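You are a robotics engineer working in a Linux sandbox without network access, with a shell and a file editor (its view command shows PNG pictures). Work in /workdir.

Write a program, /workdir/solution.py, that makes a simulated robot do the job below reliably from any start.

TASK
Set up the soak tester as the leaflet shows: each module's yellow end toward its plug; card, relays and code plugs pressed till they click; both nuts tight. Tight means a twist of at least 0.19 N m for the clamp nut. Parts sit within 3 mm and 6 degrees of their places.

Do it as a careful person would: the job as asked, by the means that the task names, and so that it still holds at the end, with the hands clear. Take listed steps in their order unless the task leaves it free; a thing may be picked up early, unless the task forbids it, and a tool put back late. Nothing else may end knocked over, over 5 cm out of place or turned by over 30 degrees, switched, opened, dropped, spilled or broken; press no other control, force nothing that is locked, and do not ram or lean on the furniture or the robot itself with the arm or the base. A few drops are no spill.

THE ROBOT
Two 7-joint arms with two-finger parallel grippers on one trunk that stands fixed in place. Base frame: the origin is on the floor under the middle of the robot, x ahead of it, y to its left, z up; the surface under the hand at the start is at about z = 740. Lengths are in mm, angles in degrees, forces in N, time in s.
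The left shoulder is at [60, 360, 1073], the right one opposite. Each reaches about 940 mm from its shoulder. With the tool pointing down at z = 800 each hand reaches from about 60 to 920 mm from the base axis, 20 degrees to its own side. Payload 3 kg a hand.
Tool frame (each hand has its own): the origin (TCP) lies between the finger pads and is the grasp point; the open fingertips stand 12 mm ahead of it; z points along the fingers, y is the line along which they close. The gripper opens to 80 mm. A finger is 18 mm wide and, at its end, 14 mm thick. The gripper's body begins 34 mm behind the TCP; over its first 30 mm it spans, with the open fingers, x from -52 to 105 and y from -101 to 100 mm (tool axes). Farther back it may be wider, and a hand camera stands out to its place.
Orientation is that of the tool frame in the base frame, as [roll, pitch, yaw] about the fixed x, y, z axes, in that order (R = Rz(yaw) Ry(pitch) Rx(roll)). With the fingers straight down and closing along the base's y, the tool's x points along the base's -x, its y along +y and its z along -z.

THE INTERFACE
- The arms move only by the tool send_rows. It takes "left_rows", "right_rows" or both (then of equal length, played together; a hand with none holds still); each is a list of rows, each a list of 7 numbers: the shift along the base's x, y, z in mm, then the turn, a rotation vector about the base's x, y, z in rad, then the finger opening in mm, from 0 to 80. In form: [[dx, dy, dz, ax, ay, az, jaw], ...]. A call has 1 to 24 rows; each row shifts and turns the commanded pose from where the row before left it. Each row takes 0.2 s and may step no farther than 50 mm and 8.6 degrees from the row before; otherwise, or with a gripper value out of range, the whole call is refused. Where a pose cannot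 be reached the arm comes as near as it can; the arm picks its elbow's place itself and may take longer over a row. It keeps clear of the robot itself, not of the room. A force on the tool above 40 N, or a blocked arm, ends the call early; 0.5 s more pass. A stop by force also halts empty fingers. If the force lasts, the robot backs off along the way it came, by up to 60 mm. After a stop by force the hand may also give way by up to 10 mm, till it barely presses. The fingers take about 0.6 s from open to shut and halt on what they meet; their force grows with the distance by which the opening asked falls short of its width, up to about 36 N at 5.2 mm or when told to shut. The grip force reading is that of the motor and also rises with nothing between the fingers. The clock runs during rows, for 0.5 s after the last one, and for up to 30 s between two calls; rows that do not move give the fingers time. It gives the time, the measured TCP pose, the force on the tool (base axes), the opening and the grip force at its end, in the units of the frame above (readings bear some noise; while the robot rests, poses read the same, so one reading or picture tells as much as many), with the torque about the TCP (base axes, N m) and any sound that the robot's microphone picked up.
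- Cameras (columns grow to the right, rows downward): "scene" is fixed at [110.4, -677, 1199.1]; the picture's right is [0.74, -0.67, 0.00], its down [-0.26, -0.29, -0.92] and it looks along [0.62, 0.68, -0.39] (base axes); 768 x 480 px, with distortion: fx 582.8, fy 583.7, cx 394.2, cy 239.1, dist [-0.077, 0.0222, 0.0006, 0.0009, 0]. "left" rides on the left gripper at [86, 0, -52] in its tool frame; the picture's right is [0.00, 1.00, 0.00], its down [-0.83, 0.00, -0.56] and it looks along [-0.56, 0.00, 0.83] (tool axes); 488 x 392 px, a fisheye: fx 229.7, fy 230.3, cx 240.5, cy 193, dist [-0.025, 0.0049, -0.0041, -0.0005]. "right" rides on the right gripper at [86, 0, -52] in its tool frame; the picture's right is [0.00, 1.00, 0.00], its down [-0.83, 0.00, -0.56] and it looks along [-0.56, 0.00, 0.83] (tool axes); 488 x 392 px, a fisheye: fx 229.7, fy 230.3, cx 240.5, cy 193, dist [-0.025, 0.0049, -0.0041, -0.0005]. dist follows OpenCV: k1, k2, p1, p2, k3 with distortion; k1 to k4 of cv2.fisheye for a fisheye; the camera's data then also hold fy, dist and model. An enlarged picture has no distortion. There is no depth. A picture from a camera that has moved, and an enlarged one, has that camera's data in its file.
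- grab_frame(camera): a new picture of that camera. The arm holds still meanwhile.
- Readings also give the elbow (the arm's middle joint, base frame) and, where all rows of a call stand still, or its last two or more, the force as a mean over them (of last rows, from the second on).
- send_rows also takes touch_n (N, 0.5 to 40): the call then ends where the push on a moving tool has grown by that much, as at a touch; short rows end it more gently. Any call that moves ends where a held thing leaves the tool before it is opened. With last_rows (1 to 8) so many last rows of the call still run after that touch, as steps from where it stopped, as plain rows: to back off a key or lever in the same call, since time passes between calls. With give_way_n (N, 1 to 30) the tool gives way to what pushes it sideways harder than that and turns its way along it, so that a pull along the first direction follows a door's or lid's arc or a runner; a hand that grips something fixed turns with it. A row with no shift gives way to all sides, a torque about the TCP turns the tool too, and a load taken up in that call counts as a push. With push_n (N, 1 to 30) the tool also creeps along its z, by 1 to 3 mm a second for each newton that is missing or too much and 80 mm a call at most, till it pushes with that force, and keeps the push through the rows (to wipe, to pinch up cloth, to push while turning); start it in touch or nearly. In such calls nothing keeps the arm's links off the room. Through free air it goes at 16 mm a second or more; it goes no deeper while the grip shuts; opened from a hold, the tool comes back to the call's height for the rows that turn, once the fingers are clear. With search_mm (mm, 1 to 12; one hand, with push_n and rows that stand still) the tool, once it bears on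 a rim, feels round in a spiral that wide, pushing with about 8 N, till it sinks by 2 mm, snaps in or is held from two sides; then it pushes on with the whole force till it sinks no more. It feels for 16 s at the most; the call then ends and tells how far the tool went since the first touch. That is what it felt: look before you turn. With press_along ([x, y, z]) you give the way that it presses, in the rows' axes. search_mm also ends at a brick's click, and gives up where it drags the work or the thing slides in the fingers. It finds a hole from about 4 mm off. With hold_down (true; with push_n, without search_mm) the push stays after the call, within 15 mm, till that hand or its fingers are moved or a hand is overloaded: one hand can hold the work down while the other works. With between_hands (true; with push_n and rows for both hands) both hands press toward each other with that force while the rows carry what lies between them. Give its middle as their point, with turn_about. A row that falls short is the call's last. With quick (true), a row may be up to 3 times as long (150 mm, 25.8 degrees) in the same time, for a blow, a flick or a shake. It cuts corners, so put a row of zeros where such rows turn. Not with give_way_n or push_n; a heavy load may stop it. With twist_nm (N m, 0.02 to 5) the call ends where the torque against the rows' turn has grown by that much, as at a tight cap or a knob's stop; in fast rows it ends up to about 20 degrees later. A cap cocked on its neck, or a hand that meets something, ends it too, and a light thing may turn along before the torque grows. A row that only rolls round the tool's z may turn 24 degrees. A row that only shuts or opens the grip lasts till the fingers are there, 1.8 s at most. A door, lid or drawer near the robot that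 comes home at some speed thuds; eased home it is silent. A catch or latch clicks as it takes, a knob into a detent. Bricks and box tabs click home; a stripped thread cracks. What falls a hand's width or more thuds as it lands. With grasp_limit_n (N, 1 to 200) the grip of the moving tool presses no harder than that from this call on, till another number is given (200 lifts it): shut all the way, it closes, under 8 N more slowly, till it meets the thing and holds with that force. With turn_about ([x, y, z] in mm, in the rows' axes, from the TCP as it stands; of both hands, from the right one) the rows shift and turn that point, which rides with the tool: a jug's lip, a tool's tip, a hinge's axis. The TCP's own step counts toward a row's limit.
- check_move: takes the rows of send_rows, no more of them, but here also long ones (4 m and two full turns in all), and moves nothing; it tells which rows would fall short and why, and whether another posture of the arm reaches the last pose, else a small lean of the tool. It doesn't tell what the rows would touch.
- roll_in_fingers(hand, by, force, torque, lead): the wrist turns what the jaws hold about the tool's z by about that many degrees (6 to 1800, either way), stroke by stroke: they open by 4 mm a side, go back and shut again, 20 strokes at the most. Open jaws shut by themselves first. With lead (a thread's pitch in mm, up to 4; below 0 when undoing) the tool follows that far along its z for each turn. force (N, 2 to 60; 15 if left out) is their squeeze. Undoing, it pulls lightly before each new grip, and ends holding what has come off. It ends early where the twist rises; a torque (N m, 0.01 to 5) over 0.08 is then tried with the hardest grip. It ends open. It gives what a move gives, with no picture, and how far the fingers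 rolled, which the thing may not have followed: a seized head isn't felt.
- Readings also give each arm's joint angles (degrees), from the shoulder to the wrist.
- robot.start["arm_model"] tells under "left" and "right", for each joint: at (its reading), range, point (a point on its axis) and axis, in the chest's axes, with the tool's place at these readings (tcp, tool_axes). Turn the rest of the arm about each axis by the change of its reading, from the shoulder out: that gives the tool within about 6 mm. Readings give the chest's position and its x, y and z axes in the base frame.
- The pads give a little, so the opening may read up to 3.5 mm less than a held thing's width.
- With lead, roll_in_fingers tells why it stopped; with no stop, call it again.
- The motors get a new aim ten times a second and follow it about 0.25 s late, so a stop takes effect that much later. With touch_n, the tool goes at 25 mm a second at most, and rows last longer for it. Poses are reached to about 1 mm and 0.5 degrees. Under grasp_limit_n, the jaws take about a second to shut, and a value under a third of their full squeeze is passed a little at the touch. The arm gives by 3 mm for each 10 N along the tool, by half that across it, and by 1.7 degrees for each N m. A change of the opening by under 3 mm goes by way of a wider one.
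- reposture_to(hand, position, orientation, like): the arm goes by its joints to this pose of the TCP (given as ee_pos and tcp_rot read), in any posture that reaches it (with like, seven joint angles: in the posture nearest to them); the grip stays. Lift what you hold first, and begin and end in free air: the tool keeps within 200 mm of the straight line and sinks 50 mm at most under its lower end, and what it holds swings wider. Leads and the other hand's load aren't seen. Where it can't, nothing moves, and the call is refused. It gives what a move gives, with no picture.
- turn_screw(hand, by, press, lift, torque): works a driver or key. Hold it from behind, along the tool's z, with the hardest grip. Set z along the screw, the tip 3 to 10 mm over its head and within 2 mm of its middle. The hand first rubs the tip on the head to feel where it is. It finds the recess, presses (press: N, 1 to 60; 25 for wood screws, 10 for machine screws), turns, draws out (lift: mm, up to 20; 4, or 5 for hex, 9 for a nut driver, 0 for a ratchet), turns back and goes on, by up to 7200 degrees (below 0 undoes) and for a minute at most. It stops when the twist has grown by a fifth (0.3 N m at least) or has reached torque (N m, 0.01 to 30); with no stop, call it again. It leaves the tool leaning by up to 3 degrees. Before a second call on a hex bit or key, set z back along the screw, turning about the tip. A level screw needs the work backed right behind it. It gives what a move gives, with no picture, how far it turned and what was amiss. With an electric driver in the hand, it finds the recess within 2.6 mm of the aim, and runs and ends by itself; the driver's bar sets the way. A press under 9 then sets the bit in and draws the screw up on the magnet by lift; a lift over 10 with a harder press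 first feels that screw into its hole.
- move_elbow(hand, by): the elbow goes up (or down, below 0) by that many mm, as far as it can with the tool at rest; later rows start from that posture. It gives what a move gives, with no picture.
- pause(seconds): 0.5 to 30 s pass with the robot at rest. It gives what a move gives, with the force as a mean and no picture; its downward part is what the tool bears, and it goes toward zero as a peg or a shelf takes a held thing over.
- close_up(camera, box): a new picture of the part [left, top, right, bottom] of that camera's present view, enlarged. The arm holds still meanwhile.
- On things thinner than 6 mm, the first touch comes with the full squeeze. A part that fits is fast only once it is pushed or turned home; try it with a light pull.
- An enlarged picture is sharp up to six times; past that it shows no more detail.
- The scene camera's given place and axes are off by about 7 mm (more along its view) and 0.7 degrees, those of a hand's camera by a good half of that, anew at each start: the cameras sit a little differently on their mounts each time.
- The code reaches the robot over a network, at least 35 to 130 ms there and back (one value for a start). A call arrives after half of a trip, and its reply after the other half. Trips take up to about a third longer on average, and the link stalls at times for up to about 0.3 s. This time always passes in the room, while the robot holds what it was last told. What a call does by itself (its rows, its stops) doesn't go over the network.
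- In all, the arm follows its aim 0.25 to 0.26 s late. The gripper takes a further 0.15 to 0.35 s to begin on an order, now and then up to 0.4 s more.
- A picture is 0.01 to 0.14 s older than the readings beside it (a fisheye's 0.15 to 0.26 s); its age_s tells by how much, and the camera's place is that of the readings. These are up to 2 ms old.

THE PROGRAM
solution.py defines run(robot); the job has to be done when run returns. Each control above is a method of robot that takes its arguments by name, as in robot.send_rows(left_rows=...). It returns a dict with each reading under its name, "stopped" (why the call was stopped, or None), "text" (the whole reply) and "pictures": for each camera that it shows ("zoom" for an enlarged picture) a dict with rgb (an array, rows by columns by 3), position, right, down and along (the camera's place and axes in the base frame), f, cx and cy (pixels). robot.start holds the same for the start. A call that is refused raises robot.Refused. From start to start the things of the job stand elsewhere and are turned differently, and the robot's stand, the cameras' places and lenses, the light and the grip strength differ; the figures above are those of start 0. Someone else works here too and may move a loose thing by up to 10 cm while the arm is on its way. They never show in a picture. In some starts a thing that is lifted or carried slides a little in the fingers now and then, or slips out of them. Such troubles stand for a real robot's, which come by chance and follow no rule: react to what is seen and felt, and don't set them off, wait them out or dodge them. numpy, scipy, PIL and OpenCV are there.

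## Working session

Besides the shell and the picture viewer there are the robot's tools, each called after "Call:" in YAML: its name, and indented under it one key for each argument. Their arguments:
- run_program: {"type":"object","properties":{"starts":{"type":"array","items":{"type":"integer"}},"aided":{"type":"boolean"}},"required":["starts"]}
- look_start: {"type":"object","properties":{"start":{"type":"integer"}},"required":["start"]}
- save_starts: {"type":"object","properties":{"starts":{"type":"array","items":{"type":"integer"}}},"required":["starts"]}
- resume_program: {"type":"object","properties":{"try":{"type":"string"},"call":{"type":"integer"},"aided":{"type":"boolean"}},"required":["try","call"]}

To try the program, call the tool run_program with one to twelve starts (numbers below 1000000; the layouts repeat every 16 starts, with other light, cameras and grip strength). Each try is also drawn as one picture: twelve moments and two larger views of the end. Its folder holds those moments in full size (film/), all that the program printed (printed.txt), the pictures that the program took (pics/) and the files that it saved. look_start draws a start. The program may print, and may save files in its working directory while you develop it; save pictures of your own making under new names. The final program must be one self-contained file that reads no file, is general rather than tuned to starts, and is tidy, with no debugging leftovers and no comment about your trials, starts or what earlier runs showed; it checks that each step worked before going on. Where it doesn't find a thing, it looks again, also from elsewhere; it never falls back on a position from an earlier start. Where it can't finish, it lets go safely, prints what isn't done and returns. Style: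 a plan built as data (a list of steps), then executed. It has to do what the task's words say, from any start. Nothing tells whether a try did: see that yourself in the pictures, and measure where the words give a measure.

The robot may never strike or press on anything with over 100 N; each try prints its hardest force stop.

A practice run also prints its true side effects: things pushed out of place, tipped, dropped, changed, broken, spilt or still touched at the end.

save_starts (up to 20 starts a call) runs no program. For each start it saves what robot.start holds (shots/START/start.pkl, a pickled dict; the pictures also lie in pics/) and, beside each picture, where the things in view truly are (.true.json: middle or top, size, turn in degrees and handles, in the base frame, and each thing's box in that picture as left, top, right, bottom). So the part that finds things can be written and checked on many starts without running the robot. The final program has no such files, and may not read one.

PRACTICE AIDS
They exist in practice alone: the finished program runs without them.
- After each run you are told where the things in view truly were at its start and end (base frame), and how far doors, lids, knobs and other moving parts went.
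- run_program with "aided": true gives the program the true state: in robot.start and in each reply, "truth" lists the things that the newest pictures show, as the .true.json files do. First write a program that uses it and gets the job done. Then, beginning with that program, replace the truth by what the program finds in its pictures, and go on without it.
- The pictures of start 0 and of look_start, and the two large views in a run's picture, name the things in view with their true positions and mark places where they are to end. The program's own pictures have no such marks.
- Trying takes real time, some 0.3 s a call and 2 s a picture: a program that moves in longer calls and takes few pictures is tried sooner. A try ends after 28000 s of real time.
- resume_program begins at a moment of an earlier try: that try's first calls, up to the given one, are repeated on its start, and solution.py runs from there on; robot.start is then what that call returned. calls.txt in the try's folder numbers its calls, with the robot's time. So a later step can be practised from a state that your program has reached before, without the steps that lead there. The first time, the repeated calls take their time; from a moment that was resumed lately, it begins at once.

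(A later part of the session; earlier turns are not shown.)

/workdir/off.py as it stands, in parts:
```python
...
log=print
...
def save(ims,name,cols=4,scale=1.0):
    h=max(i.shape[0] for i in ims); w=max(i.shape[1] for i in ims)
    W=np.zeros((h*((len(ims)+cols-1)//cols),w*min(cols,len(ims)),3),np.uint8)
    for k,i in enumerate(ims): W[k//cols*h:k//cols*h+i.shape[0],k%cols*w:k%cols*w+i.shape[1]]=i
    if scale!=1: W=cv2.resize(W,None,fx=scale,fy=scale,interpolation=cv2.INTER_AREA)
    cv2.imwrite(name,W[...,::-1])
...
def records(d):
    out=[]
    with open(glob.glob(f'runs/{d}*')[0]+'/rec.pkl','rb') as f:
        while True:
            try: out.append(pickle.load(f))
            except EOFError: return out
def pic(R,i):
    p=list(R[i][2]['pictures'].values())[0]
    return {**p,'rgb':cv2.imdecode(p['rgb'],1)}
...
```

Call:
run_program:
  starts: [0,1,2,3,4,5,6,7,8,9,10,11]

```text
start 0: the program ran to its end; ended at 1051 s after 609 calls; force stops 0; side effects: none; picture: runs/014_start0/film.png
truly, at the start (base frame, mm): test socket middle [614.0, 19.0, 745.0], turned -75.0 degrees; test socket middle [685.0, 115.0, 745.0], turned -122.0 degrees; test socket middle [823.0, 154.0, 745.0], turned -64.0 degrees; test socket middle [688.0, 200.0, 745.0], turned -62.0 degrees; reference module middle [620.0, 279.0, 744.0], turned -121.0 degrees; reference module middle [790.0, 374.0, 744.0], turned -111.0 degrees; reference module middle [740.0, 274.0, 744.0], turned -57.0 degrees; reference module middle [683.0, 350.0, 744.0], turned -99.0 degrees; clamp bar middle [913.0, 123.0, 757.0], turned -82.0 degrees; logger card middle [903.0, -392.0, 769.0], turned -111.0 degrees; relay middle [743.0, -256.0, 750.0], turned -107.0 degrees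; relay middle [792.0, -270.0, 750.0], turned -82.0 degrees; relay middle [671.0, -253.0, 750.0], turned -86.0 degrees; relay middle [835.0, -330.0, 750.0], turned -73.0 degrees; code plug middle [597.0, -299.0, 748.0], turned -85.0 degrees; code plug middle [645.0, -131.0, 748.0], turned -115.0 degrees
truly, at the end (base frame, mm): test socket middle [780.0, 21.0, 759.0], turned -90.0 degrees; test socket middle [780.0, -27.0, 759.0], turned -90.0 degrees; test socket middle [780.0, -122.0, 759.0], turned -90.0 degrees; test socket middle [780.0, -75.0, 759.0], turned -90.0 degrees; reference module middle [779.0, -74.0, 766.0], turned -90.0 degrees; reference module middle [780.0, -27.0, 766.0], turned -90.0 degrees; reference module middle [779.0, -123.0, 766.0], turned -90.0 degrees; reference module middle [780.0, 22.0, 766.0], turned -89.0 degrees; clamp bar middle [913.0, 123.0, 757.0], turned -82.0 degrees; logger card middle [846.0, -50.0, 779.0], turned -90.0 degrees; relay middle [820.0, -74.0, 765.0], turned -90.0 degrees; relay middle [820.0, -122.0, 764.0], turned -90.0 degrees; relay middle [820.0, 22.0, 765.0], turned -90.0 degrees; relay middle [820.0, -26.0, 764.0], turned -90.0 degrees; code plug middle [738.0, 22.0, 763.0], turned -90.0 degrees; code plug middle [738.0, -26.0, 763.0], turned -90.0 degrees
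clamp bar: the clamp bar is not where it was
clamp bar: the left arm was stopped: stopped in row 3 (left hand): the force on the tool changed by as much as was asked; the commanded pose now lies on the row's line, as far along as the tool got
clamp bar: the left arm was stopped: stopped in row 3 (left hand): the force on the tool changed by as much as was asked; the commanded pose now lies on the row's line, as far along as the tool got
clamp bar: the left arm was stopped: stopped in row 3 (left hand): the force on the tool changed by as much as was asked; the commanded pose now lies on the row's line, as far along as the tool got
not done: clamp bar

start 1: the program ran to its end; ended at 1048 s after 601 calls; force stops 0; side effects: none; picture: runs/014_start1/film.png
truly, at the start (base frame, mm): test socket middle [663.0, 26.0, 745.0], turned -111.0 degrees; test socket middle [668.0, 157.0, 745.0], turned -97.0 degrees; test socket middle [798.0, 154.0, 745.0], turned -81.0 degrees; test socket middle [804.0, 224.0, 745.0], turned -113.0 degrees; reference module middle [736.0, 237.0, 744.0], turned -119.0 degrees; reference module middle [651.0, 265.0, 744.0], turned -98.0 degrees; reference module middle [723.0, 291.0, 744.0], turned -69.0 degrees; reference module middle [804.0, 286.0, 744.0], turned -121.0 degrees; clamp bar middle [884.0, 276.0, 757.0], turned -94.0 degrees; logger card middle [929.0, -387.0, 769.0], turned -85.0 degrees; relay middle [691.0, -196.0, 750.0], turned -98.0 degrees; relay middle [793.0, -232.0, 750.0], turned -102.0 degrees; relay middle [751.0, -293.0, 750.0], turned -78.0 degrees; relay middle [661.0, -358.0, 750.0], turned -119.0 degrees; code plug middle [787.0, -360.0, 748.0], turned -82.0 degrees; code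 plug middle [693.0, -119.0, 748.0], turned -92.0 degrees
truly, at the end (base frame, mm): test socket middle [780.0, -27.0, 759.0], turned -90.0 degrees; test socket middle [780.0, 21.0, 759.0], turned -90.0 degrees; test socket middle [780.0, -122.0, 759.0], turned -90.0 degrees; test socket middle [780.0, -75.0, 759.0], turned -90.0 degrees; reference module middle [781.0, -122.0, 766.0], turned -89.0 degrees; reference module middle [780.0, 22.0, 766.0], turned -90.0 degrees; reference module middle [779.0, -27.0, 766.0], turned -90.0 degrees; reference module middle [781.0, -75.0, 766.0], turned -90.0 degrees; clamp bar middle [590.0, -11.0, 757.0], turned 90.0 degrees; logger card middle [846.0, -50.0, 779.0], turned -90.0 degrees; relay middle [820.0, 22.0, 764.0], turned -90.0 degrees; relay middle [820.0, -122.0, 764.0], turned 90.0 degrees; relay middle [820.0, -26.0, 764.0], turned -90.0 degrees; relay middle [820.0, -74.0, 764.0], turned -90.0 degrees; code plug middle [738.0, 22.0, 763.0], turned -90.0 degrees; code plug middle [738.0, -26.0, 763.0], turned -90.0 degrees
clamp bar: the clamp bar is not where it was
clamp bar: the clamp bar is not where it was
clamp bar: the clamp bar is not where it was
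clamp bar: the clamp bar is not where it was
not done: clamp bar

start 2: the program ran to its end; ended at 1034 s after 603 calls; force stops 0; side effects: none; picture: runs/014_start2/film.png
truly, at the start (base frame, mm): test socket middle [697.0, 113.0, 745.0], turned -55.0 degrees; test socket middle [709.0, 214.0, 745.0], turned -101.0 degrees; test socket middle [808.0, 155.0, 745.0], turned -81.0 degrees; test socket middle [774.0, 226.0, 745.0], turned -84.0 degrees; reference module middle [614.0, 199.0, 744.0], turned -80.0 degrees; reference module middle [709.0, 285.0, 744.0], turned -70.0 degrees; reference module middle [833.0, 229.0, 744.0], turned -61.0 degrees; reference module middle [837.0, 350.0, 744.0], turned -131.0 degrees; clamp bar middle [906.0, 214.0, 757.0], turned -82.0 degrees; logger card middle [859.0, -392.0, 769.0], turned -61.0 degrees; relay middle [688.0, -146.0, 750.0], turned -90.0 degrees; relay middle [698.0, -206.0, 750.0], turned -83.0 degrees; relay middle [679.0, -377.0, 750.0], turned -80.0 degrees; relay middle [765.0, -454.0, 750.0], turned -70.0 degrees; code plug middle [630.0, -299.0, 748.0], turned -83.0 degrees; code plug middle [750.0, -204.0, 748.0], turned -86.0 degrees
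truly, at the end (base frame, mm): test socket middle [780.0, -27.0, 759.0], turned 90.0 degrees; test socket middle [780.0, 22.0, 759.0], turned -90.0 degrees; test socket middle [780.0, -74.0, 759.0], turned -90.0 degrees; test socket middle [780.0, -123.0, 759.0], turned -90.0 degrees; reference module middle [780.0, 22.0, 766.0], turned -90.0 degrees; reference module middle [779.0, -74.0, 766.0], turned -90.0 degrees; reference module middle [781.0, -26.0, 766.0], turned -90.0 degrees; reference module middle [780.0, -123.0, 766.0], turned -90.0 degrees; clamp bar middle [906.0, 214.0, 757.0], turned -82.0 degrees; logger card middle [846.0, -50.0, 779.0], turned -90.0 degrees; relay middle [820.0, 22.0, 764.0], turned -90.0 degrees; relay middle [820.0, -26.0, 764.0], turned -90.0 degrees; relay middle [820.0, -74.0, 764.0], turned -90.0 degrees; relay middle [820.0, -122.0, 764.0], turned -90.0 degrees; code plug middle [738.0, 22.0, 763.0], turned -90.0 degrees; code plug middle [738.0, -26.0, 763.0], turned 90.0 degrees
clamp bar: the clamp bar is not where it was
clamp bar: the clamp bar is not where it was
clamp bar: the clamp bar is not where it was
clamp bar: the clamp bar is not where it was
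not done: clamp bar

start 3: the program ran to its end; ended at 1041 s after 625 calls; force stops 0; side effects: none; picture: runs/014_start3/film.png
truly, at the start (base frame, mm): test socket middle [596.0, 94.0, 745.0], turned -82.0 degrees; test socket middle [658.0, 230.0, 745.0], turned -75.0 degrees; test socket middle [687.0, 74.0, 745.0], turned -87.0 degrees; test socket middle [810.0, 133.0, 745.0], turned -112.0 degrees; reference module middle [766.0, 215.0, 744.0], turned -132.0 degrees; reference module middle [680.0, 356.0, 744.0], turned -99.0 degrees; reference module middle [837.0, 237.0, 744.0], turned -64.0 degrees; reference module middle [837.0, 320.0, 744.0], turned -108.0 degrees; clamp bar middle [887.0, 270.0, 757.0], turned -93.0 degrees; logger card middle [835.0, -347.0, 769.0], turned -79.0 degrees; relay middle [672.0, -217.0, 750.0], turned -112.0 degrees; relay middle [771.0, -225.0, 750.0], turned -59.0 degrees; relay middle [771.0, -348.0, 750.0], turned -121.0 degrees; relay middle [685.0, -454.0, 750.0], turned -71.0 degrees; code plug middle [628.0, -230.0, 748.0], turned -59.0 degrees; code plug middle [689.0, -146.0, 748.0], turned -58.0 degrees
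truly, at the end (base frame, mm): test socket middle [780.0, 22.0, 759.0], turned -90.0 degrees; test socket middle [780.0, -26.0, 759.0], turned 90.0 degrees; test socket middle [780.0, -74.0, 759.0], turned -90.0 degrees; test socket middle [780.0, -122.0, 759.0], turned 89.0 degrees; reference module middle [780.0, -123.0, 766.0], turned -91.0 degrees; reference module middle [780.0, 22.0, 766.0], turned -90.0 degrees; reference module middle [779.0, -27.0, 766.0], turned -90.0 degrees; reference module middle [780.0, -75.0, 766.0], turned -90.0 degrees; clamp bar middle [887.0, 270.0, 757.0], turned -93.0 degrees; logger card middle [846.0, -50.0, 779.0], turned -90.0 degrees; relay middle [820.0, 22.0, 764.0], turned -90.0 degrees; relay middle [820.0, -122.0, 764.0], turned -90.0 degrees; relay middle [820.0, -74.0, 764.0], turned -90.0 degrees; relay middle [820.0, -26.0, 765.0], turned -90.0 degrees; code plug middle [738.0, 22.0, 763.0], turned -90.0 degrees; code plug middle [738.0, -26.0, 763.0], turned -90.0 degrees
socket 4: the socket is not where it was
clamp bar: the clamp bar is not where it was
clamp bar: the clamp bar is not where it was
clamp bar: the clamp bar is not where it was
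clamp bar: the clamp bar is not where it was
not done: clamp bar

start 4: the program ran to its end; ended at 1039 s after 597 calls; force stops 0; side effects: none; picture: runs/014_start4/film.png
truly, at the start (base frame, mm): test socket middle [641.0, 74.0, 745.0], turned -114.0 degrees; test socket middle [712.0, 169.0, 745.0], turned -62.0 degrees; test socket middle [790.0, 162.0, 745.0], turned -122.0 degrees; test socket middle [785.0, 226.0, 745.0], turned -99.0 degrees; reference module middle [664.0, 245.0, 744.0], turned -99.0 degrees; reference module middle [719.0, 319.0, 744.0], turned -76.0 degrees; reference module middle [714.0, 250.0, 744.0], turned -107.0 degrees; reference module middle [787.0, 328.0, 744.0], turned -119.0 degrees; clamp bar middle [868.0, 230.0, 757.0], turned -94.0 degrees; logger card middle [918.0, -387.0, 769.0], turned -54.0 degrees; relay middle [688.0, -146.0, 750.0], turned -96.0 degrees; relay middle [662.0, -246.0, 750.0], turned -120.0 degrees; relay middle [743.0, -250.0, 750.0], turned -104.0 degrees; relay middle [676.0, -408.0, 750.0], turned -92.0 degrees; code plug middle [711.0, -343.0, 748.0], turned -97.0 degrees; code plug middle [644.0, -176.0, 748.0], turned -109.0 degrees
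truly, at the end (base frame, mm): test socket middle [780.0, 22.0, 759.0], turned -90.0 degrees; test socket middle [780.0, -27.0, 759.0], turned 90.0 degrees; test socket middle [780.0, -122.0, 759.0], turned -90.0 degrees; test socket middle [780.0, -74.0, 759.0], turned -90.0 degrees; reference module middle [780.0, -27.0, 766.0], turned -90.0 degrees; reference module middle [779.0, 21.0, 766.0], turned -90.0 degrees; reference module middle [780.0, -122.0, 766.0], turned -90.0 degrees; reference module middle [780.0, -74.0, 766.0], turned -90.0 degrees; clamp bar middle [658.0, -10.0, 757.0], turned 90.0 degrees; logger card middle [846.0, -50.0, 779.0], turned -90.0 degrees; relay middle [820.0, 22.0, 764.0], turned -90.0 degrees; relay middle [820.0, -74.0, 765.0], turned -90.0 degrees; relay middle [820.0, -122.0, 764.0], turned -90.0 degrees; relay middle [820.0, -26.0, 764.0], turned -90.0 degrees; code plug middle [738.0, 22.0, 763.0], turned -90.0 degrees; code plug middle [738.0, -26.0, 763.0], turned -90.0 degrees
clamp bar: the clamp bar is not where it was
clamp bar: the clamp bar is not where it was
clamp bar: the clamp bar is not where it was
clamp bar: the clamp bar is not where it was
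not done: clamp bar

start 5: the program ran to its end; ended at 1232 s after 732 calls; force stops 0; side effects: none; picture: runs/014_start5/film.png
truly, at the start (base frame, mm): test socket middle [640.0, 154.0, 745.0], turned -80.0 degrees; test socket middle [706.0, 230.0, 745.0], turned -84.0 degrees; test socket middle [723.0, 122.0, 745.0], turned -83.0 degrees; test socket middle [810.0, 178.0, 745.0], turned -46.0 degrees; reference module middle [831.0, 273.0, 744.0], turned -89.0 degrees; reference module middle [766.0, 242.0, 744.0], turned -103.0 degrees; reference module middle [751.0, 290.0, 744.0], turned -104.0 degrees; reference module middle [758.0, 335.0, 744.0], turned -73.0 degrees; clamp bar middle [887.0, 232.0, 757.0], turned -92.0 degrees; logger card middle [894.0, -357.0, 769.0], turned -98.0 degrees; relay middle [775.0, -211.0, 750.0], turned -92.0 degrees; relay middle [820.0, -294.0, 750.0], turned -82.0 degrees; relay middle [661.0, -311.0, 750.0], turned -70.0 degrees; relay middle [656.0, -353.0, 750.0], turned -68.0 degrees; code plug middle [593.0, -269.0, 748.0], turned -133.0 degrees; code plug middle [615.0, -134.0, 748.0], turned -85.0 degrees
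truly, at the end (base frame, mm): test socket middle [780.0, 22.0, 759.0], turned -90.0 degrees; test socket middle [780.0, -26.0, 759.0], turned 90.0 degrees; test socket middle [780.0, -74.0, 759.0], turned -90.0 degrees; test socket middle [780.0, -122.0, 759.0], turned -90.0 degrees; reference module middle [780.0, 22.0, 766.0], turned -90.0 degrees; reference module middle [779.0, -26.0, 766.0], turned -90.0 degrees; reference module middle [779.0, -73.0, 766.0], turned -90.0 degrees; reference module middle [781.0, -122.0, 766.0], turned -90.0 degrees; clamp bar middle [598.0, -10.0, 757.0], turned 89.0 degrees; logger card middle [846.0, -50.0, 779.0], turned -90.0 degrees; relay middle [820.0, -122.0, 764.0], turned -89.0 degrees; relay middle [820.0, 22.0, 764.0], turned -90.0 degrees; relay middle [820.0, -26.0, 764.0], turned -90.0 degrees; relay middle [820.0, -74.0, 765.0], turned -90.0 degrees; code plug middle [738.0, 22.0, 763.0], turned -90.0 degrees; code plug middle [738.0, -26.0, 763.0], turned -90.0 degrees
module 1: the module does not go in
white plug: the fingers did not close on the white plug
clamp bar: the clamp bar is not where it was
clamp bar: no clamp bar is within reach
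clamp bar: the clamp bar is not where it was
clamp bar: the clamp bar is not where it was
not done: clamp bar

start 6: the program ran to its end; ended at 1113 s after 627 calls; force stops 0; side effects: none; picture: runs/014_start6/film.png
truly, at the start (base frame, mm): test socket middle [612.0, 106.0, 745.0], turned -71.0 degrees; test socket middle [679.0, 198.0, 745.0], turned -116.0 degrees; test socket middle [777.0, 115.0, 745.0], turned -117.0 degrees; test socket middle [753.0, 226.0, 745.0], turned -92.0 degrees; reference module middle [620.0, 195.0, 744.0], turned -122.0 degrees; reference module middle [729.0, 355.0, 744.0], turned -48.0 degrees; reference module middle [786.0, 300.0, 744.0], turned -90.0 degrees; reference module middle [801.0, 384.0, 744.0], turned -89.0 degrees; clamp bar middle [857.0, 255.0, 757.0], turned -86.0 degrees; logger card middle [890.0, -380.0, 769.0], turned -117.0 degrees; relay middle [776.0, -205.0, 750.0], turned -88.0 degrees; relay middle [739.0, -280.0, 750.0], turned -90.0 degrees; relay middle [808.0, -363.0, 750.0], turned -62.0 degrees; relay middle [831.0, -458.0, 750.0], turned -106.0 degrees; code plug middle [708.0, -365.0, 748.0], turned -71.0 degrees; code plug middle [629.0, -144.0, 748.0], turned -84.0 degrees
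truly, at the end (base frame, mm): test socket middle [780.0, -74.0, 759.0], turned -90.0 degrees; test socket middle [780.0, -26.0, 759.0], turned -90.0 degrees; test socket middle [780.0, -123.0, 759.0], turned 90.0 degrees; test socket middle [780.0, 21.0, 759.0], turned -90.0 degrees; reference module middle [780.0, -26.0, 766.0], turned -90.0 degrees; reference module middle [779.0, -122.0, 766.0], turned -90.0 degrees; reference module middle [780.0, -75.0, 766.0], turned -90.0 degrees; reference module middle [780.0, 21.0, 766.0], turned -89.0 degrees; clamp bar middle [857.0, 255.0, 757.0], turned -86.0 degrees; logger card middle [846.0, -50.0, 779.0], turned -90.0 degrees; relay middle [820.0, -122.0, 764.0], turned 90.0 degrees; relay middle [820.0, -74.0, 764.0], turned -90.0 degrees; relay middle [820.0, -26.0, 765.0], turned -90.0 degrees; relay middle [820.0, 22.0, 764.0], turned -90.0 degrees; code plug middle [738.0, 22.0, 763.0], turned -90.0 degrees; code plug middle [738.0, -26.0, 763.0], turned -90.0 degrees
clamp bar: the clamp bar is not where it was
clamp bar: the clamp bar is not where it was
clamp bar: the clamp bar is not where it was
clamp bar: the clamp bar is not where it was
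not done: clamp bar

start 7: the program ran to its end; ended at 1179 s after 711 calls; force stops 0; side effects: none; picture: runs/014_start7/film.png
truly, at the start (base frame, mm): test socket middle [633.0, 71.0, 745.0], turned -58.0 degrees; test socket middle [670.0, 237.0, 745.0], turned -65.0 degrees; test socket middle [796.0, 141.0, 745.0], turned -127.0 degrees; test socket middle [700.0, 171.0, 745.0], turned -60.0 degrees; reference module middle [800.0, 195.0, 744.0], turned -94.0 degrees; reference module middle [651.0, 366.0, 744.0], turned -97.0 degrees; reference module middle [692.0, 290.0, 744.0], turned -82.0 degrees; reference module middle [777.0, 242.0, 744.0], turned -63.0 degrees; clamp bar middle [884.0, 196.0, 757.0], turned -87.0 degrees; logger card middle [849.0, -415.0, 769.0], turned -59.0 degrees; relay middle [885.0, -184.0, 750.0], turned -95.0 degrees; relay middle [789.0, -258.0, 750.0], turned -80.0 degrees; relay middle [839.0, -292.0, 750.0], turned -118.0 degrees; relay middle [742.0, -409.0, 750.0], turned -92.0 degrees; code plug middle [620.0, -364.0, 748.0], turned -133.0 degrees; code plug middle [611.0, -212.0, 748.0], turned -94.0 degrees
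truly, at the end (base frame, mm): test socket middle [780.0, 22.0, 759.0], turned -90.0 degrees; test socket middle [780.0, -75.0, 759.0], turned -90.0 degrees; test socket middle [780.0, -123.0, 759.0], turned -90.0 degrees; test socket middle [780.0, -26.0, 759.0], turned 90.0 degrees; reference module middle [779.0, -122.0, 766.0], turned -90.0 degrees; reference module middle [779.0, -26.0, 766.0], turned -90.0 degrees; reference module middle [780.0, 22.0, 766.0], turned -90.0 degrees; reference module middle [780.0, -74.0, 766.0], turned -90.0 degrees; clamp bar middle [884.0, 196.0, 757.0], turned -87.0 degrees; logger card middle [846.0, -50.0, 779.0], turned -90.0 degrees; relay middle [820.0, -122.0, 764.0], turned 90.0 degrees; relay middle [820.0, -74.0, 765.0], turned -90.0 degrees; relay middle [820.0, -26.0, 765.0], turned -90.0 degrees; relay middle [820.0, 22.0, 764.0], turned -91.0 degrees; code plug middle [738.0, 22.0, 763.0], turned -90.0 degrees; code plug middle [738.0, -26.0, 763.0], turned -89.0 degrees
module 1: the module does not go in
clamp bar: the clamp bar is not where it was
clamp bar: the clamp bar is not where it was
clamp bar: the clamp bar is not where it was
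clamp bar: the clamp bar is not where it was
not done: clamp bar

start 8: the program ran to its end; ended at 1289 s after 732 calls; force stops 0; side effects: none; picture: runs/014_start8/film.png
truly, at the start (base frame, mm): test socket middle [628.0, 89.0, 745.0], turned -84.0 degrees; test socket middle [688.0, 207.0, 745.0], turned -76.0 degrees; test socket middle [783.0, 136.0, 745.0], turned -109.0 degrees; test socket middle [778.0, 191.0, 745.0], turned -93.0 degrees; reference module middle [623.0, 265.0, 744.0], turned -74.0 degrees; reference module middle [732.0, 345.0, 744.0], turned -117.0 degrees; reference module middle [784.0, 246.0, 744.0], turned -100.0 degrees; reference module middle [705.0, 285.0, 744.0], turned -90.0 degrees; clamp bar middle [874.0, 197.0, 757.0], turned -81.0 degrees; logger card middle [891.0, -382.0, 769.0], turned -58.0 degrees; relay middle [641.0, -149.0, 750.0], turned -51.0 degrees; relay middle [772.0, -258.0, 750.0], turned -73.0 degrees; relay middle [661.0, -239.0, 750.0], turned -95.0 degrees; relay middle [768.0, -388.0, 750.0], turned -112.0 degrees; code plug middle [675.0, -371.0, 748.0], turned -78.0 degrees; code plug middle [651.0, -204.0, 748.0], turned -101.0 degrees
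truly, at the end (base frame, mm): test socket middle [780.0, 22.0, 759.0], turned -90.0 degrees; test socket middle [780.0, -26.0, 759.0], turned 90.0 degrees; test socket middle [780.0, -74.0, 759.0], turned -90.0 degrees; test socket middle [780.0, -122.0, 759.0], turned -90.0 degrees; reference module middle [780.0, -122.0, 766.0], turned -90.0 degrees; reference module middle [779.0, -74.0, 766.0], turned -90.0 degrees; reference module middle [780.0, -26.0, 766.0], turned -90.0 degrees; reference module middle [779.0, 22.0, 766.0], turned -90.0 degrees; clamp bar middle [646.0, -10.0, 757.0], turned -90.0 degrees; logger card middle [846.0, -50.0, 779.0], turned -90.0 degrees; relay middle [820.0, 22.0, 765.0], turned -90.0 degrees; relay middle [820.0, -26.0, 765.0], turned -90.0 degrees; relay middle [820.0, -122.0, 764.0], turned -90.0 degrees; relay middle [820.0, -74.0, 765.0], turned -90.0 degrees; code plug middle [738.0, 22.0, 763.0], turned -91.0 degrees; code plug middle [738.0, -26.0, 763.0], turned -90.0 degrees
socket 3: the socket is not where it was
socket 3: the socket is not where it was
socket 4: the socket is not where it was
module 4: no module is within reach
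module 4: no module is within reach
clamp bar: the clamp bar is not where it was
clamp bar: the clamp bar is not where it was
clamp bar: the clamp bar is not where it was
clamp bar: the clamp bar is not where it was
not done: clamp bar

start 9: the program ran to its end; ended at 1069 s after 625 calls; force stops 0; side effects: none; picture: runs/014_start9/film.png
truly, at the start (base frame, mm): test socket middle [594.0, 59.0, 745.0], turned -90.0 degrees; test socket middle [613.0, 216.0, 745.0], turned -79.0 degrees; test socket middle [788.0, 134.0, 745.0], turned -63.0 degrees; test socket middle [759.0, 200.0, 745.0], turned -64.0 degrees; reference module middle [654.0, 282.0, 744.0], turned -96.0 degrees; reference module middle [691.0, 356.0, 744.0], turned -58.0 degrees; reference module middle [818.0, 276.0, 744.0], turned -91.0 degrees; reference module middle [769.0, 359.0, 744.0], turned -101.0 degrees; clamp bar middle [898.0, 253.0, 757.0], turned -105.0 degrees; logger card middle [858.0, -383.0, 769.0], turned -92.0 degrees; relay middle [889.0, -230.0, 750.0], turned -85.0 degrees; relay middle [792.0, -297.0, 750.0], turned -55.0 degrees; relay middle [656.0, -371.0, 750.0], turned -114.0 degrees; relay middle [898.0, -291.0, 750.0], turned -73.0 degrees; code plug middle [646.0, -276.0, 748.0], turned -116.0 degrees; code plug middle [601.0, -210.0, 748.0], turned -67.0 degrees
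truly, at the end (base frame, mm): test socket middle [780.0, 22.0, 759.0], turned -90.0 degrees; test socket middle [780.0, -26.0, 759.0], turned -90.0 degrees; test socket middle [780.0, -122.0, 759.0], turned -91.0 degrees; test socket middle [780.0, -75.0, 759.0], turned -90.0 degrees; reference module middle [780.0, 21.0, 766.0], turned -90.0 degrees; reference module middle [780.0, -122.0, 766.0], turned -90.0 degrees; reference module middle [780.0, -74.0, 766.0], turned -90.0 degrees; reference module middle [780.0, -26.0, 766.0], turned -90.0 degrees; clamp bar middle [898.0, 253.0, 757.0], turned -105.0 degrees; logger card middle [846.0, -50.0, 779.0], turned -90.0 degrees; relay middle [820.0, 22.0, 764.0], turned -90.0 degrees; relay middle [820.0, -74.0, 764.0], turned -90.0 degrees; relay middle [820.0, -26.0, 765.0], turned -90.0 degrees; relay middle [820.0, -122.0, 764.0], turned -90.0 degrees; code plug middle [738.0, 22.0, 763.0], turned -90.0 degrees; code plug middle [738.0, -26.0, 763.0], turned -91.0 degrees
card: the card is not where it was
card: the card is not where it was
clamp bar: the clamp bar is not where it was
clamp bar: the clamp bar is not where it was
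clamp bar: the clamp bar is not where it was
clamp bar: the clamp bar is not where it was
not done: clamp bar

start 10: the program ran to its end; ended at 353 s after 195 calls; force stops 0; side effects: none; picture: runs/014_start10/film.png
truly, at the start (base frame, mm): test socket middle [626.0, 106.0, 745.0], turned -67.0 degrees; test socket middle [709.0, 209.0, 745.0], turned -106.0 degrees; test socket middle [672.0, 30.0, 745.0], turned -106.0 degrees; test socket middle [783.0, 131.0, 745.0], turned -114.0 degrees; reference module middle [767.0, 242.0, 744.0], turned -85.0 degrees; reference module middle [635.0, 205.0, 744.0], turned -71.0 degrees; reference module middle [770.0, 290.0, 744.0], turned -113.0 degrees; reference module middle [817.0, 230.0, 744.0], turned -80.0 degrees; clamp bar middle [937.0, 234.0, 757.0], turned -120.0 degrees; logger card middle [875.0, -412.0, 769.0], turned -79.0 degrees; relay middle [704.0, -150.0, 750.0], turned -110.0 degrees; relay middle [809.0, -236.0, 750.0], turned -105.0 degrees; relay middle [753.0, -353.0, 750.0], turned -100.0 degrees; relay middle [782.0, -449.0, 750.0], turned -86.0 degrees; code plug middle [601.0, -264.0, 748.0], turned -106.0 degrees; code plug middle [615.0, -142.0, 748.0], turned -51.0 degrees
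truly, at the end (base frame, mm): test socket middle [626.0, 106.0, 745.0], turned -67.0 degrees; test socket middle [780.0, 22.0, 759.0], turned -90.0 degrees; test socket middle [672.0, 30.0, 745.0], turned -106.0 degrees; test socket middle [783.0, 131.0, 745.0], turned -114.0 degrees; reference module middle [767.0, 242.0, 744.0], turned -85.0 degrees; reference module middle [635.0, 205.0, 744.0], turned -71.0 degrees; reference module middle [770.0, 290.0, 744.0], turned -113.0 degrees; reference module middle [817.0, 230.0, 744.0], turned -80.0 degrees; clamp bar middle [937.0, 234.0, 757.0], turned -120.0 degrees; logger card middle [875.0, -412.0, 769.0], turned -79.0 degrees; relay middle [704.0, -150.0, 750.0], turned -110.0 degrees; relay middle [809.0, -236.0, 750.0], turned -105.0 degrees; relay middle [753.0, -353.0, 750.0], turned -100.0 degrees; relay middle [782.0, -449.0, 750.0], turned -86.0 degrees; code plug middle [601.0, -264.0, 748.0], turned -106.0 degrees; code plug middle [615.0, -142.0, 748.0], turned -51.0 degrees
socket 2: the socket is not where it was
socket 2: the socket is not where it was
socket 2: the socket is not where it was
socket 2: the socket is not where it was
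not done: socket 2

start 11: the program ran to its end; ended at 376 s after 241 calls; force stops 2, the hardest at 46 N; side effects: soak socket3 is still touched; picture: runs/014_start11/film.png
truly, at the start (base frame, mm): test socket middle [681.0, 151.0, 745.0], turned -56.0 degrees; test socket middle [646.0, 219.0, 745.0], turned -66.0 degrees; test socket middle [785.0, 140.0, 745.0], turned -108.0 degrees; test socket middle [809.0, 207.0, 745.0], turned -108.0 degrees; reference module middle [736.0, 298.0, 744.0], turned -114.0 degrees; reference module middle [644.0, 345.0, 744.0], turned -68.0 degrees; reference module middle [678.0, 281.0, 744.0], turned -99.0 degrees; reference module middle [744.0, 355.0, 744.0], turned -129.0 degrees; clamp bar middle [875.0, 230.0, 757.0], turned -93.0 degrees; logger card middle [930.0, -364.0, 769.0], turned -82.0 degrees; relay middle [821.0, -234.0, 750.0], turned -77.0 degrees; relay middle [792.0, -288.0, 750.0], turned -64.0 degrees; relay middle [744.0, -288.0, 750.0], turned -95.0 degrees; relay middle [822.0, -370.0, 750.0], turned -80.0 degrees; code plug middle [752.0, -251.0, 748.0], turned -122.0 degrees; code plug middle [636.0, -123.0, 748.0], turned -46.0 degrees
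truly, at the end (base frame, mm): test socket middle [681.0, 151.0, 745.0], turned -56.0 degrees; test socket middle [755.0, 10.0, 764.0], turned -90.0 degrees; test socket middle [814.0, 148.0, 745.0], turned -106.0 degrees; test socket middle [486.0, 470.0, 1008.0], turned -90.0 degrees; reference module middle [736.0, 298.0, 744.0], turned -114.0 degrees; reference module middle [644.0, 345.0, 744.0], turned -68.0 degrees; reference module middle [678.0, 281.0, 744.0], turned -99.0 degrees; reference module middle [744.0, 355.0, 744.0], turned -129.0 degrees; clamp bar middle [875.0, 230.0, 757.0], turned -93.0 degrees; logger card middle [930.0, -364.0, 769.0], turned -82.0 degrees; relay middle [821.0, -234.0, 750.0], turned -77.0 degrees; relay middle [792.0, -288.0, 750.0], turned -64.0 degrees; relay middle [744.0, -288.0, 750.0], turned -95.0 degrees; relay middle [822.0, -370.0, 750.0], turned -80.0 degrees; code plug middle [752.0, -251.0, 748.0], turned -122.0 degrees; code plug middle [636.0, -123.0, 748.0], turned -46.0 degrees
socket 1: the left arm was stopped: stopped in row 6 (left hand): the force on the tool passed its limit at 42 N (the readings are from after the stop); the commanded pose is now the measured one
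socket 1: the left arm was stopped: stopped in row 6 (left hand): the force on the tool passed its limit at 46 N (the readings are from after the stop); the commanded pose is now the measured one
socket 1: the left arm was stopped: stopped in row 22 (left hand): the held thing left the tool; the commanded pose is now the measured one
socket 1: the socket does not go in
not done: socket 1
```

```bash
cd /workdir; for s in 0 1 2 4; do ./lg 014_start$s/ 2>/dev/null >/dev/null; echo "== $s"; sed 's/  */ /g' runs/014_start$s/log.txt | sed -n '/^clamp bar/,$p' | cut -c1-170 | grep -v survey | head -17; done; cat > t.py <<'E'
from off import *
ims=[]
for s in (2,4):
    d=f'014_start{s}'; R=records(d+'/../'+d) if 0 else records(d)
    L=open(f'runs/{d}/log.txt').read().split('\n')
    c=[int(l.split()[3]) for l in L if l.startswith('clamp bar call')]
    for c0 in (c[0],c[-1]):
        n=0
        for i in range(c0,min(c0+12,len(R))):
            if R[i][0]=='close_up' and n<2: ims.append(cv2.resize(pic(R,i)['rgb'],(400,400))[::-1,::-1]); n+=1
save(ims,'/tmp/a.png',4)
E
sed -i "s/glob.glob(f'runs\/{d}\*')\[0\]/sorted(glob.glob(f'runs\/{d}*'))[0]/g" off.py; python t.py
```

```text
== 0
clamp bar call 513 left via [-130. 40.] 13.8 [131.84 173.55] -172 grip 21 [ -0. -70. 30.14] [26. 14. 86.]
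 seen 1 [ 0.49 0.55 -0.17] 1.0 z -14.1
!! clamp bar: the clamp bar is not where it was
TROUBLE call 516 [125.33 203.03 224.42] snap
clamp bar call 535 left via [-190. 40.] 13.8 [132. 173.52] -171 grip 21 [ -0. -70. 30.14] [26. 14. 86.]
 seen 1 [ 0.08 0.63 -0.3 ] 1.0 z -14.1
 seen 2 [ 0.05 -0.06 -0.51] 0.94 z -14.6
 seen 3 [ 0.19 -0.83 -0.54] 0.9 z -15.2
!! clamp bar: the left arm was stopped: stopped in row 3 (left hand): the force on the tool changed by as much as was asked; the commanded pose now lies on the row's line
TROUBLE call 544 [121.95 242.74 40.34] snap
clamp bar call 571 left via [-130. 40.] 13.9 [132.07 173.28] -171 grip 21 [ -0. -70. 30.14] [26. 14. 86.]
 seen 1 [ 0.3 1.05 -0.22] 1.0 z -14.3
 seen 2 [ 0.17 -0.83 -0.86] 0.91 z -15.2
 seen 3 [ 0.08 -0.38 -0.32] 0.88 z -15.5
!! clamp bar: the left arm was stopped: stopped in row 3 (left hand): the force on the tool changed by as much as was asked; the commanded pose now lies on the row's line
TROUBLE call 580 [121.86 242.53 39.88] snap
clamp bar call 599 left via [-130. 40.] 13.9 [132.16 173.55] -172 grip 21 [ -0. -70. 30.14] [26. 14. 86.]
== 1
clamp bar call 504 left via [-190. 40.] 4.7 [103.54 327.01] -4 grip 21 [ 0. 0. 29.] [-11. -11. 90.]
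 seen 1 [ 1.04 -0.33 0.02] 0.98 z -14.2
!! clamp bar: the clamp bar is not where it was
TROUBLE call 507 [101.63 307.14 221.91] snap
clamp bar call 526 left via [-190. 40.] 4.7 [103.56 327.04] -4 grip 21 [ 0. 0. 29.] [-11. -11. 90.]
 seen 1 [ 0.75 -0.52 -0.04] 0.98 z -14.2
!! clamp bar: the clamp bar is not where it was
TROUBLE call 529 [102.9 309.72 223.47] snap
clamp bar call 556 left via [-130. 40.] 4.8 [103.73 326.5 ] -4 grip 21 [ 0. 0. 29.] [-11. -11. 90.]
 seen 1 [ 0.81 0.06 -0.14] 0.98 z -14.4
!! clamp bar: the clamp bar is not where it was
TROUBLE call 559 [ 99.39 307.67 226.06] snap
clamp bar call 578 left via [-190. 40.] 4.7 [103.4 327.01] -4 grip 21 [ 0. 0. 29.] [-11. -11. 90.]
 seen 1 [ 1.01 -0.44 -0.02] 0.98 z -13.9
 seen 2 [-0.08 0.14 -1.1 ] 0.95 z -15.0
 seen 3 [-0.02 0.05 -0.14] 0.97 z -15.1
 grip 18.9 [ 1.05 -0.13 -1.27] [-0.05 0.18 -0.02] 0.93
== 2
clamp bar call 525 left via [-130. 40.] 9.5 [125.93 263.71] -172 grip 21 [ -0. -50. 29.6] [19. 13. 88.]
 seen 1 [ 0.36 0.61 -0.05] 0.99 z -13.9
!! clamp bar: the clamp bar is not where it was
TROUBLE call 528 [124.64 272.13 223.83] snap
clamp bar call 547 left via [-130. 40.] 9.5 [125.66 263.76] -172 grip 21 [ -0. -50. 29.6] [19. 13. 88.]
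 seen 1 [ 0.34 0.55 -0.1 ] 1.0 z -14.0
!! clamp bar: the clamp bar is not where it was
TROUBLE call 550 [122.87 274.04 220.67] snap
clamp bar call 577 left via [-190. 40.] 9.5 [125.82 263.61] -172 grip 21 [ -0. -50. 29.6] [19. 13. 88.]
 seen 1 [ 0.12 0.96 -0.11] 1.0 z -14.2
!! clamp bar: the clamp bar is not where it was
TROUBLE call 580 [124.15 270.44 221.09] snap
clamp bar call 599 left via [-130. 40.] 9.5 [125.68 263.66] -172 grip 21 [ -0. -50. 29.6] [19. 13. 88.]
 seen 1 [-0.01 0.5 -0.08] 0.99 z -14.0
!! clamp bar: the clamp bar is not where it was
TROUBLE call 602 [126.34 270.07 222.18] snap
!! not done: clamp bar
== 4
clamp bar call 500 left via [-190. 40.] 4.4 [ 87.2 279.76] -4 grip 21 [ 0. 0. 29.] [-11. -11. 90.]
 seen 1 [ 0.73 -0.59 -0.06] 0.93 z -14.1
!! clamp bar: the clamp bar is not where it was
TROUBLE call 503 [ 86.05 259.94 223.82] snap
clamp bar call 522 left via [-190. 40.] 4.4 [ 87.25 279.84] -4 grip 21 [ 0. 0. 29.] [-11. -11. 90.]
 seen 1 [ 0.75 -0.53 -0.35] 0.95 z -14.4
!! clamp bar: the clamp bar is not where it was
TROUBLE call 525 [ 84.6 258.93 223. ] snap
clamp bar call 552 left via [-130. 40.] 4.4 [ 88.13 280.14] -4 grip 21 [ 0. 0. 29.] [-11. -11. 90.]
 seen 1 [ 0.05 -0.21 -0.06] 0.93 z -14.7
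 seen 2 [ 0.01 0.13 -0.54] 0.88 z -15.2
 seen 3 [ 0.05 -0.1 -0.67] 0.9 z -15.9
 grip 19.0 [ 1.14 -0.26 -1.82] [-0.01 0.3 0.35] 0.97
 hand [ 0.09 -0.13 0.3 ] [ 0. -0.23 -0.22] 0.94 19.0
 down -0.99
clamp bar call 571 right final 3.5 [-130. 40.] 0 grip 18 [ 0. 0. 29.6] [ 3. -3. 90.]
 seen 1 [ 2.96 -0.57 -0.09] 0.46 z -13.9
```

View /tmp/a.png

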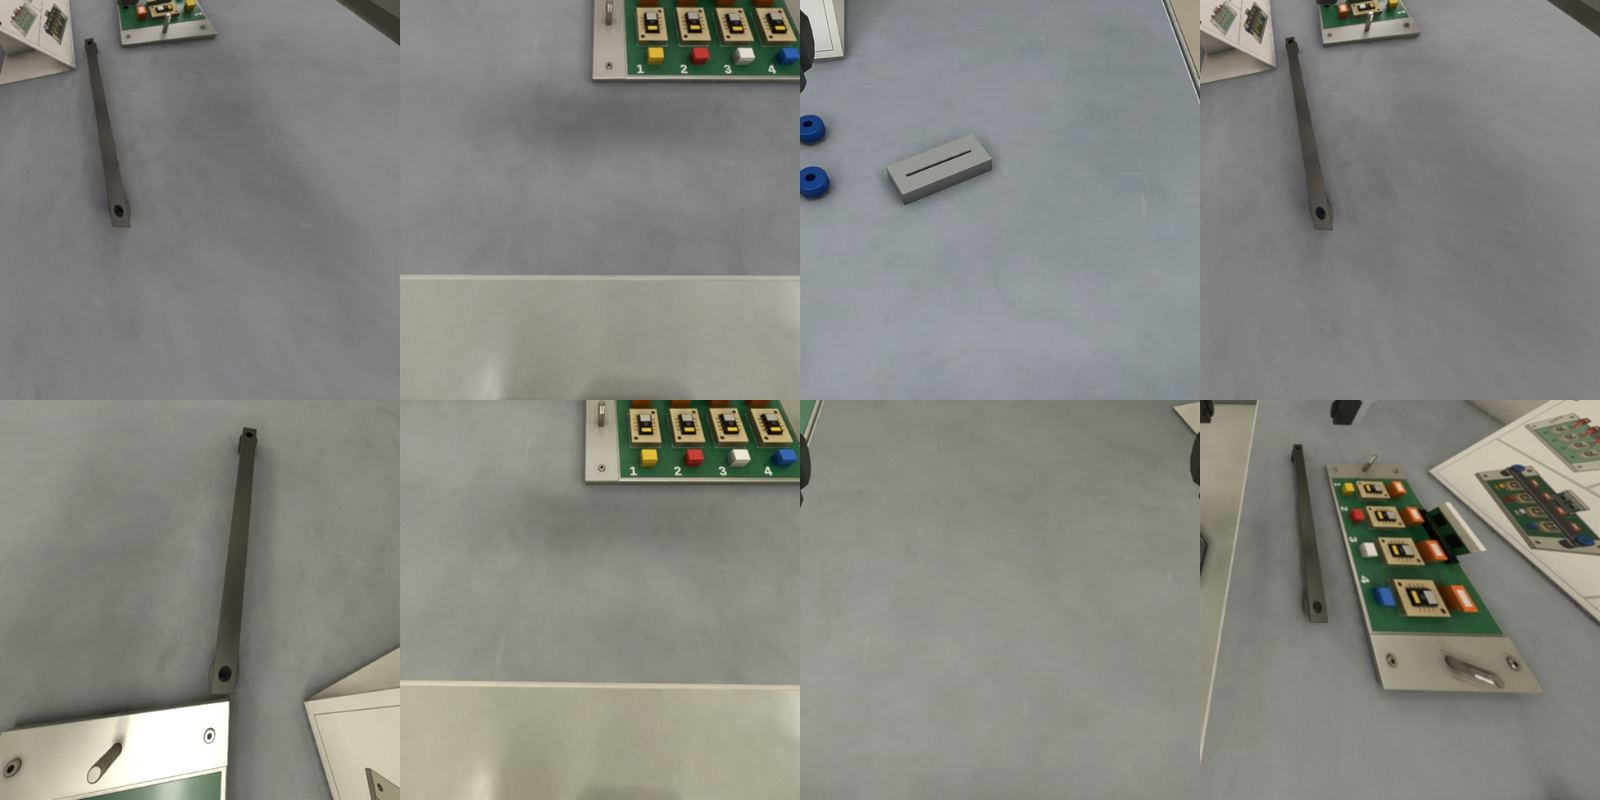

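```bash
cd /workdir && f(){ echo "== $1"; sed 's/  */ /g' runs/014_start$1/log.txt | grep -v '^survey' | grep -B$3 "$2" | cut -c1-150 | head -$4; }; f 10 "not where" 3 9; f 11 "^!!" 4 22; f 5 "module does not" 19 5;  f 5 "did not close" 4 5; f 7 "module does not" 19 5; f 8 "^!! [sm]" 3 16; f 9 "^!! card" 3 9; f 3 "^!! socket" 3 4; grep -h "^survey" runs/014_start8/log.txt | cut -c1-50 | tr '\n' ';'
```

```text
== 10
 seen 1 [ 3.84 1.43 -5.54] 0.79 z -19.4
 seen 2 [ 0.22 0.13 -0.38] 0.61 z -19.7
 seen 3 [-0.02 -0. 0.05] 0.44 z -19.7
!! socket 2: the socket is not where it was
--
 seen 1 [ 3.28 1.01 -4.58] 0.81 z -18.4
 seen 2 [ 0.41 0.14 -0.66] 0.59 z -19.1
 seen 3 [ 0.02 0.02 -0.03] 0.43 z -19.1
!! socket 2: the socket is not where it was
== 11
overhang 1.31
socket 1 call 74 left final 3.4 [ 4.35 189.96] -18 grip 32 [-6. 0. 16.14] [ 0. -8. 0.]
 seen 1 [ 0.18 0.16 -0.59] 1.0 z -14.1
 seen 2 [ 0.02 -0.06 -0.13] 1.0 z -14.2
!! socket 1: the left arm was stopped: stopped in row 6 (left hand): the force on the tool passed its limit at 42 N (the readings are from after the s
TROUBLE call 79 [ 27.89 154.94 54.36] 
socket 1 call 98 left final 3.6 [ 4.4 189.95] -18 grip 32 [-6. 0. 16.14] [ 0. -8. 0.]
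 seen 1 [-0.04 0.02 -0.48] 1.0 z -14.2
 seen 2 [ 0.24 -0.07 0.08] 0.99 z -14.1
!! socket 1: the left arm was stopped: stopped in row 6 (left hand): the force on the tool passed its limit at 46 N (the readings are from after the s
--
 seen 1 [ 0.12 0.31 -0.47] 0.86 z -14.0
 seen 2 [-0. 0.01 0.04] 1.0 z -14.0
 seen 3 [-0.01 -0.02 -0.11] 1.0 z -14.1
 grip 31.3 [-0.06 0.13 0.11] [ 0.07 -0. 0.13] 1.0
!! socket 1: the left arm was stopped: stopped in row 22 (left hand): the held thing left the tool; the commanded pose is now the measured one
--
 over (-1.2, 1.1) [ 0.85 -1. ] left 14.67 of 0.0 [ 0.45 -0.6 ] [0.2 1. 0.4] 
 hand [-0. -0.01 -0.07] [ 0.05 0. -0.02] 0.84 31.1
 over (3.3, 0) [-0.14 -0.48] left 14.03 of 0.0 [-0.14 -0.38] [ 0.2 -0.3 0.9] 
 over (-3.3, 0) [ 2.36 -0.11] left 14.92 of 0.0 [0.96 0.19] [1.2 0.8 1.7] 
!! socket 1: the socket does not go in
== 5
 grip 14.1 [-0. 0.08 0.46] [-0.01 -0. 0.22] 0.99
 hand [-0. 0.03 0.01] [ 0.02 -0. -0.1 ] 1.0 14.1
 over (0, 0) [0.09 0.81] left 1.77 of 0.75 [-0.32 0.2 ] [0.4 0. 0.3] 
 over (1.1, 0) [ 0.49 -0.99] left 1.97 of 0.75 [-0.22 -0.3 ] [-0.7 -0.1 -0.1] 
 hand [-0. 0. 0.01] [ 0.02 -0. -0.14] 1.0 14.1
== 5
white plug call 571 right final 0.8 [ 61.48 -396.2 ] -20 grip 15 [ 0. 0. 16.6] [ 0. -4. 0.]
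 seen 1 [-0.99 0.5 1.67] 0.99 z -12.1
 seen 2 [ 0.43 -0.7 -1.42] 0.99 z -13.5
 seen 3 [ 0.01 -0.01 -0.01] 0.76 z -13.5
!! white plug: the fingers did not close on the white plug
== 7
 grip 13.9 [-0.01 0.08 0.54] [-0.01 -0. 0.06] 0.99
 hand [-0. 0.05 -0.07] [ 0.04 -0. -0.09] 1.0 13.9
 over (0, 0) [-0.23 -0.48] left 1.91 of 0.75 [-0.23 -0.58] [0.2 0.1 0.2] 
 over (1.1, 0) [-0.33 -0.18] left 1.61 of 0.75 [0.07 0.32] [-1.3 -0.6 2.5] 
 hand [-0. 0.02 -0. ] [ 0.03 -0. -0.16] 0.99 13.9
== 8
socket 3 call 129 left via [-130. 20.] 2.0 [ 3.05 186.24] -19 grip 32 [ 0. 0. 16.14] [ 0. -8. 0.]
 seen 1 [ 3.39 1.5 -5.26] 0.6 z -18.8
 seen 2 [ 0.3 0.18 -0.65] 0.38 z -19.4
!! socket 3: the socket is not where it was
--
socket 3 call 152 left via [-190. 40.] 2.1 [ 3.17 186.17] -19 grip 32 [ 0. 0. 16.14] [ 0. -8. 0.]
 seen 1 [ 2.97 1.43 -5.25] 0.61 z -18.7
 seen 2 [-0.28 -0.39 1.03] 0.4 z -17.7
!! socket 3: the socket is not where it was
--
 seen 1 [-0.08 -0.35 0.27] 1.0 z -13.2
 seen 2 [ 0.01 0.31 -0.92] 1.0 z -14.1
 seen 3 [ 0.02 -0. 0. ] 0.69 z -14.1
!! socket 4: the socket is not where it was
--
 hand [-0. 0.07 -0.07] [-0.03 0. -0.17] 0.83 14.2
== 9
 seated [0.17 0.52 0.61] [ 0.45 -0.11 0.1 ] 0.98
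card call 313 right final 3.2 [ 79.81 -333.01] -1 grip 60 [ 0. 0. 42.35] [ 0. -20. 0.]
 seen 1 [-2.31 0.52 0.61] 0.97 z -7.1
!! card: the card is not where it was
TROUBLE call 315 [ 117.28 -384.64 159.96] 
card call 334 right final 3.2 [ 79.56 -333.23] -1 grip 60 [ 0. 0. 42.35] [ 0. -20. 0.]
 seen 1 [-1.73 0.5 0.6 ] 0.97 z -7.1
!! card: the card is not where it was
== 3
 seen 1 [-0. 1.05 0.28] 1.0 z -13.5
 seen 2 [ 0.27 -0.06 -0.55] 1.0 z -14.1
 seen 3 [ 0. 0.01 -0. ] 0.68 z -14.1
!! socket 4: the socket is not where it was
survey 0 {'module': 1} [array([252.05, -29.29])];survey 0 {'module': 1} [array([252.05, -29.29])];survey 1 {} [array([252.05, -29.29])];survey 0 {'module': 1} [array([252.05, -29.29])];survey 0 {'module': 1} [array([252.05, -29.29])];survey 1 {} [array([252.05, -29.29])];survey 0 {} [array([252.05, -29.29])];survey 1 {} [array([252.05, -29.29])];survey 2 {} [array([252.05, -29.29])];
```

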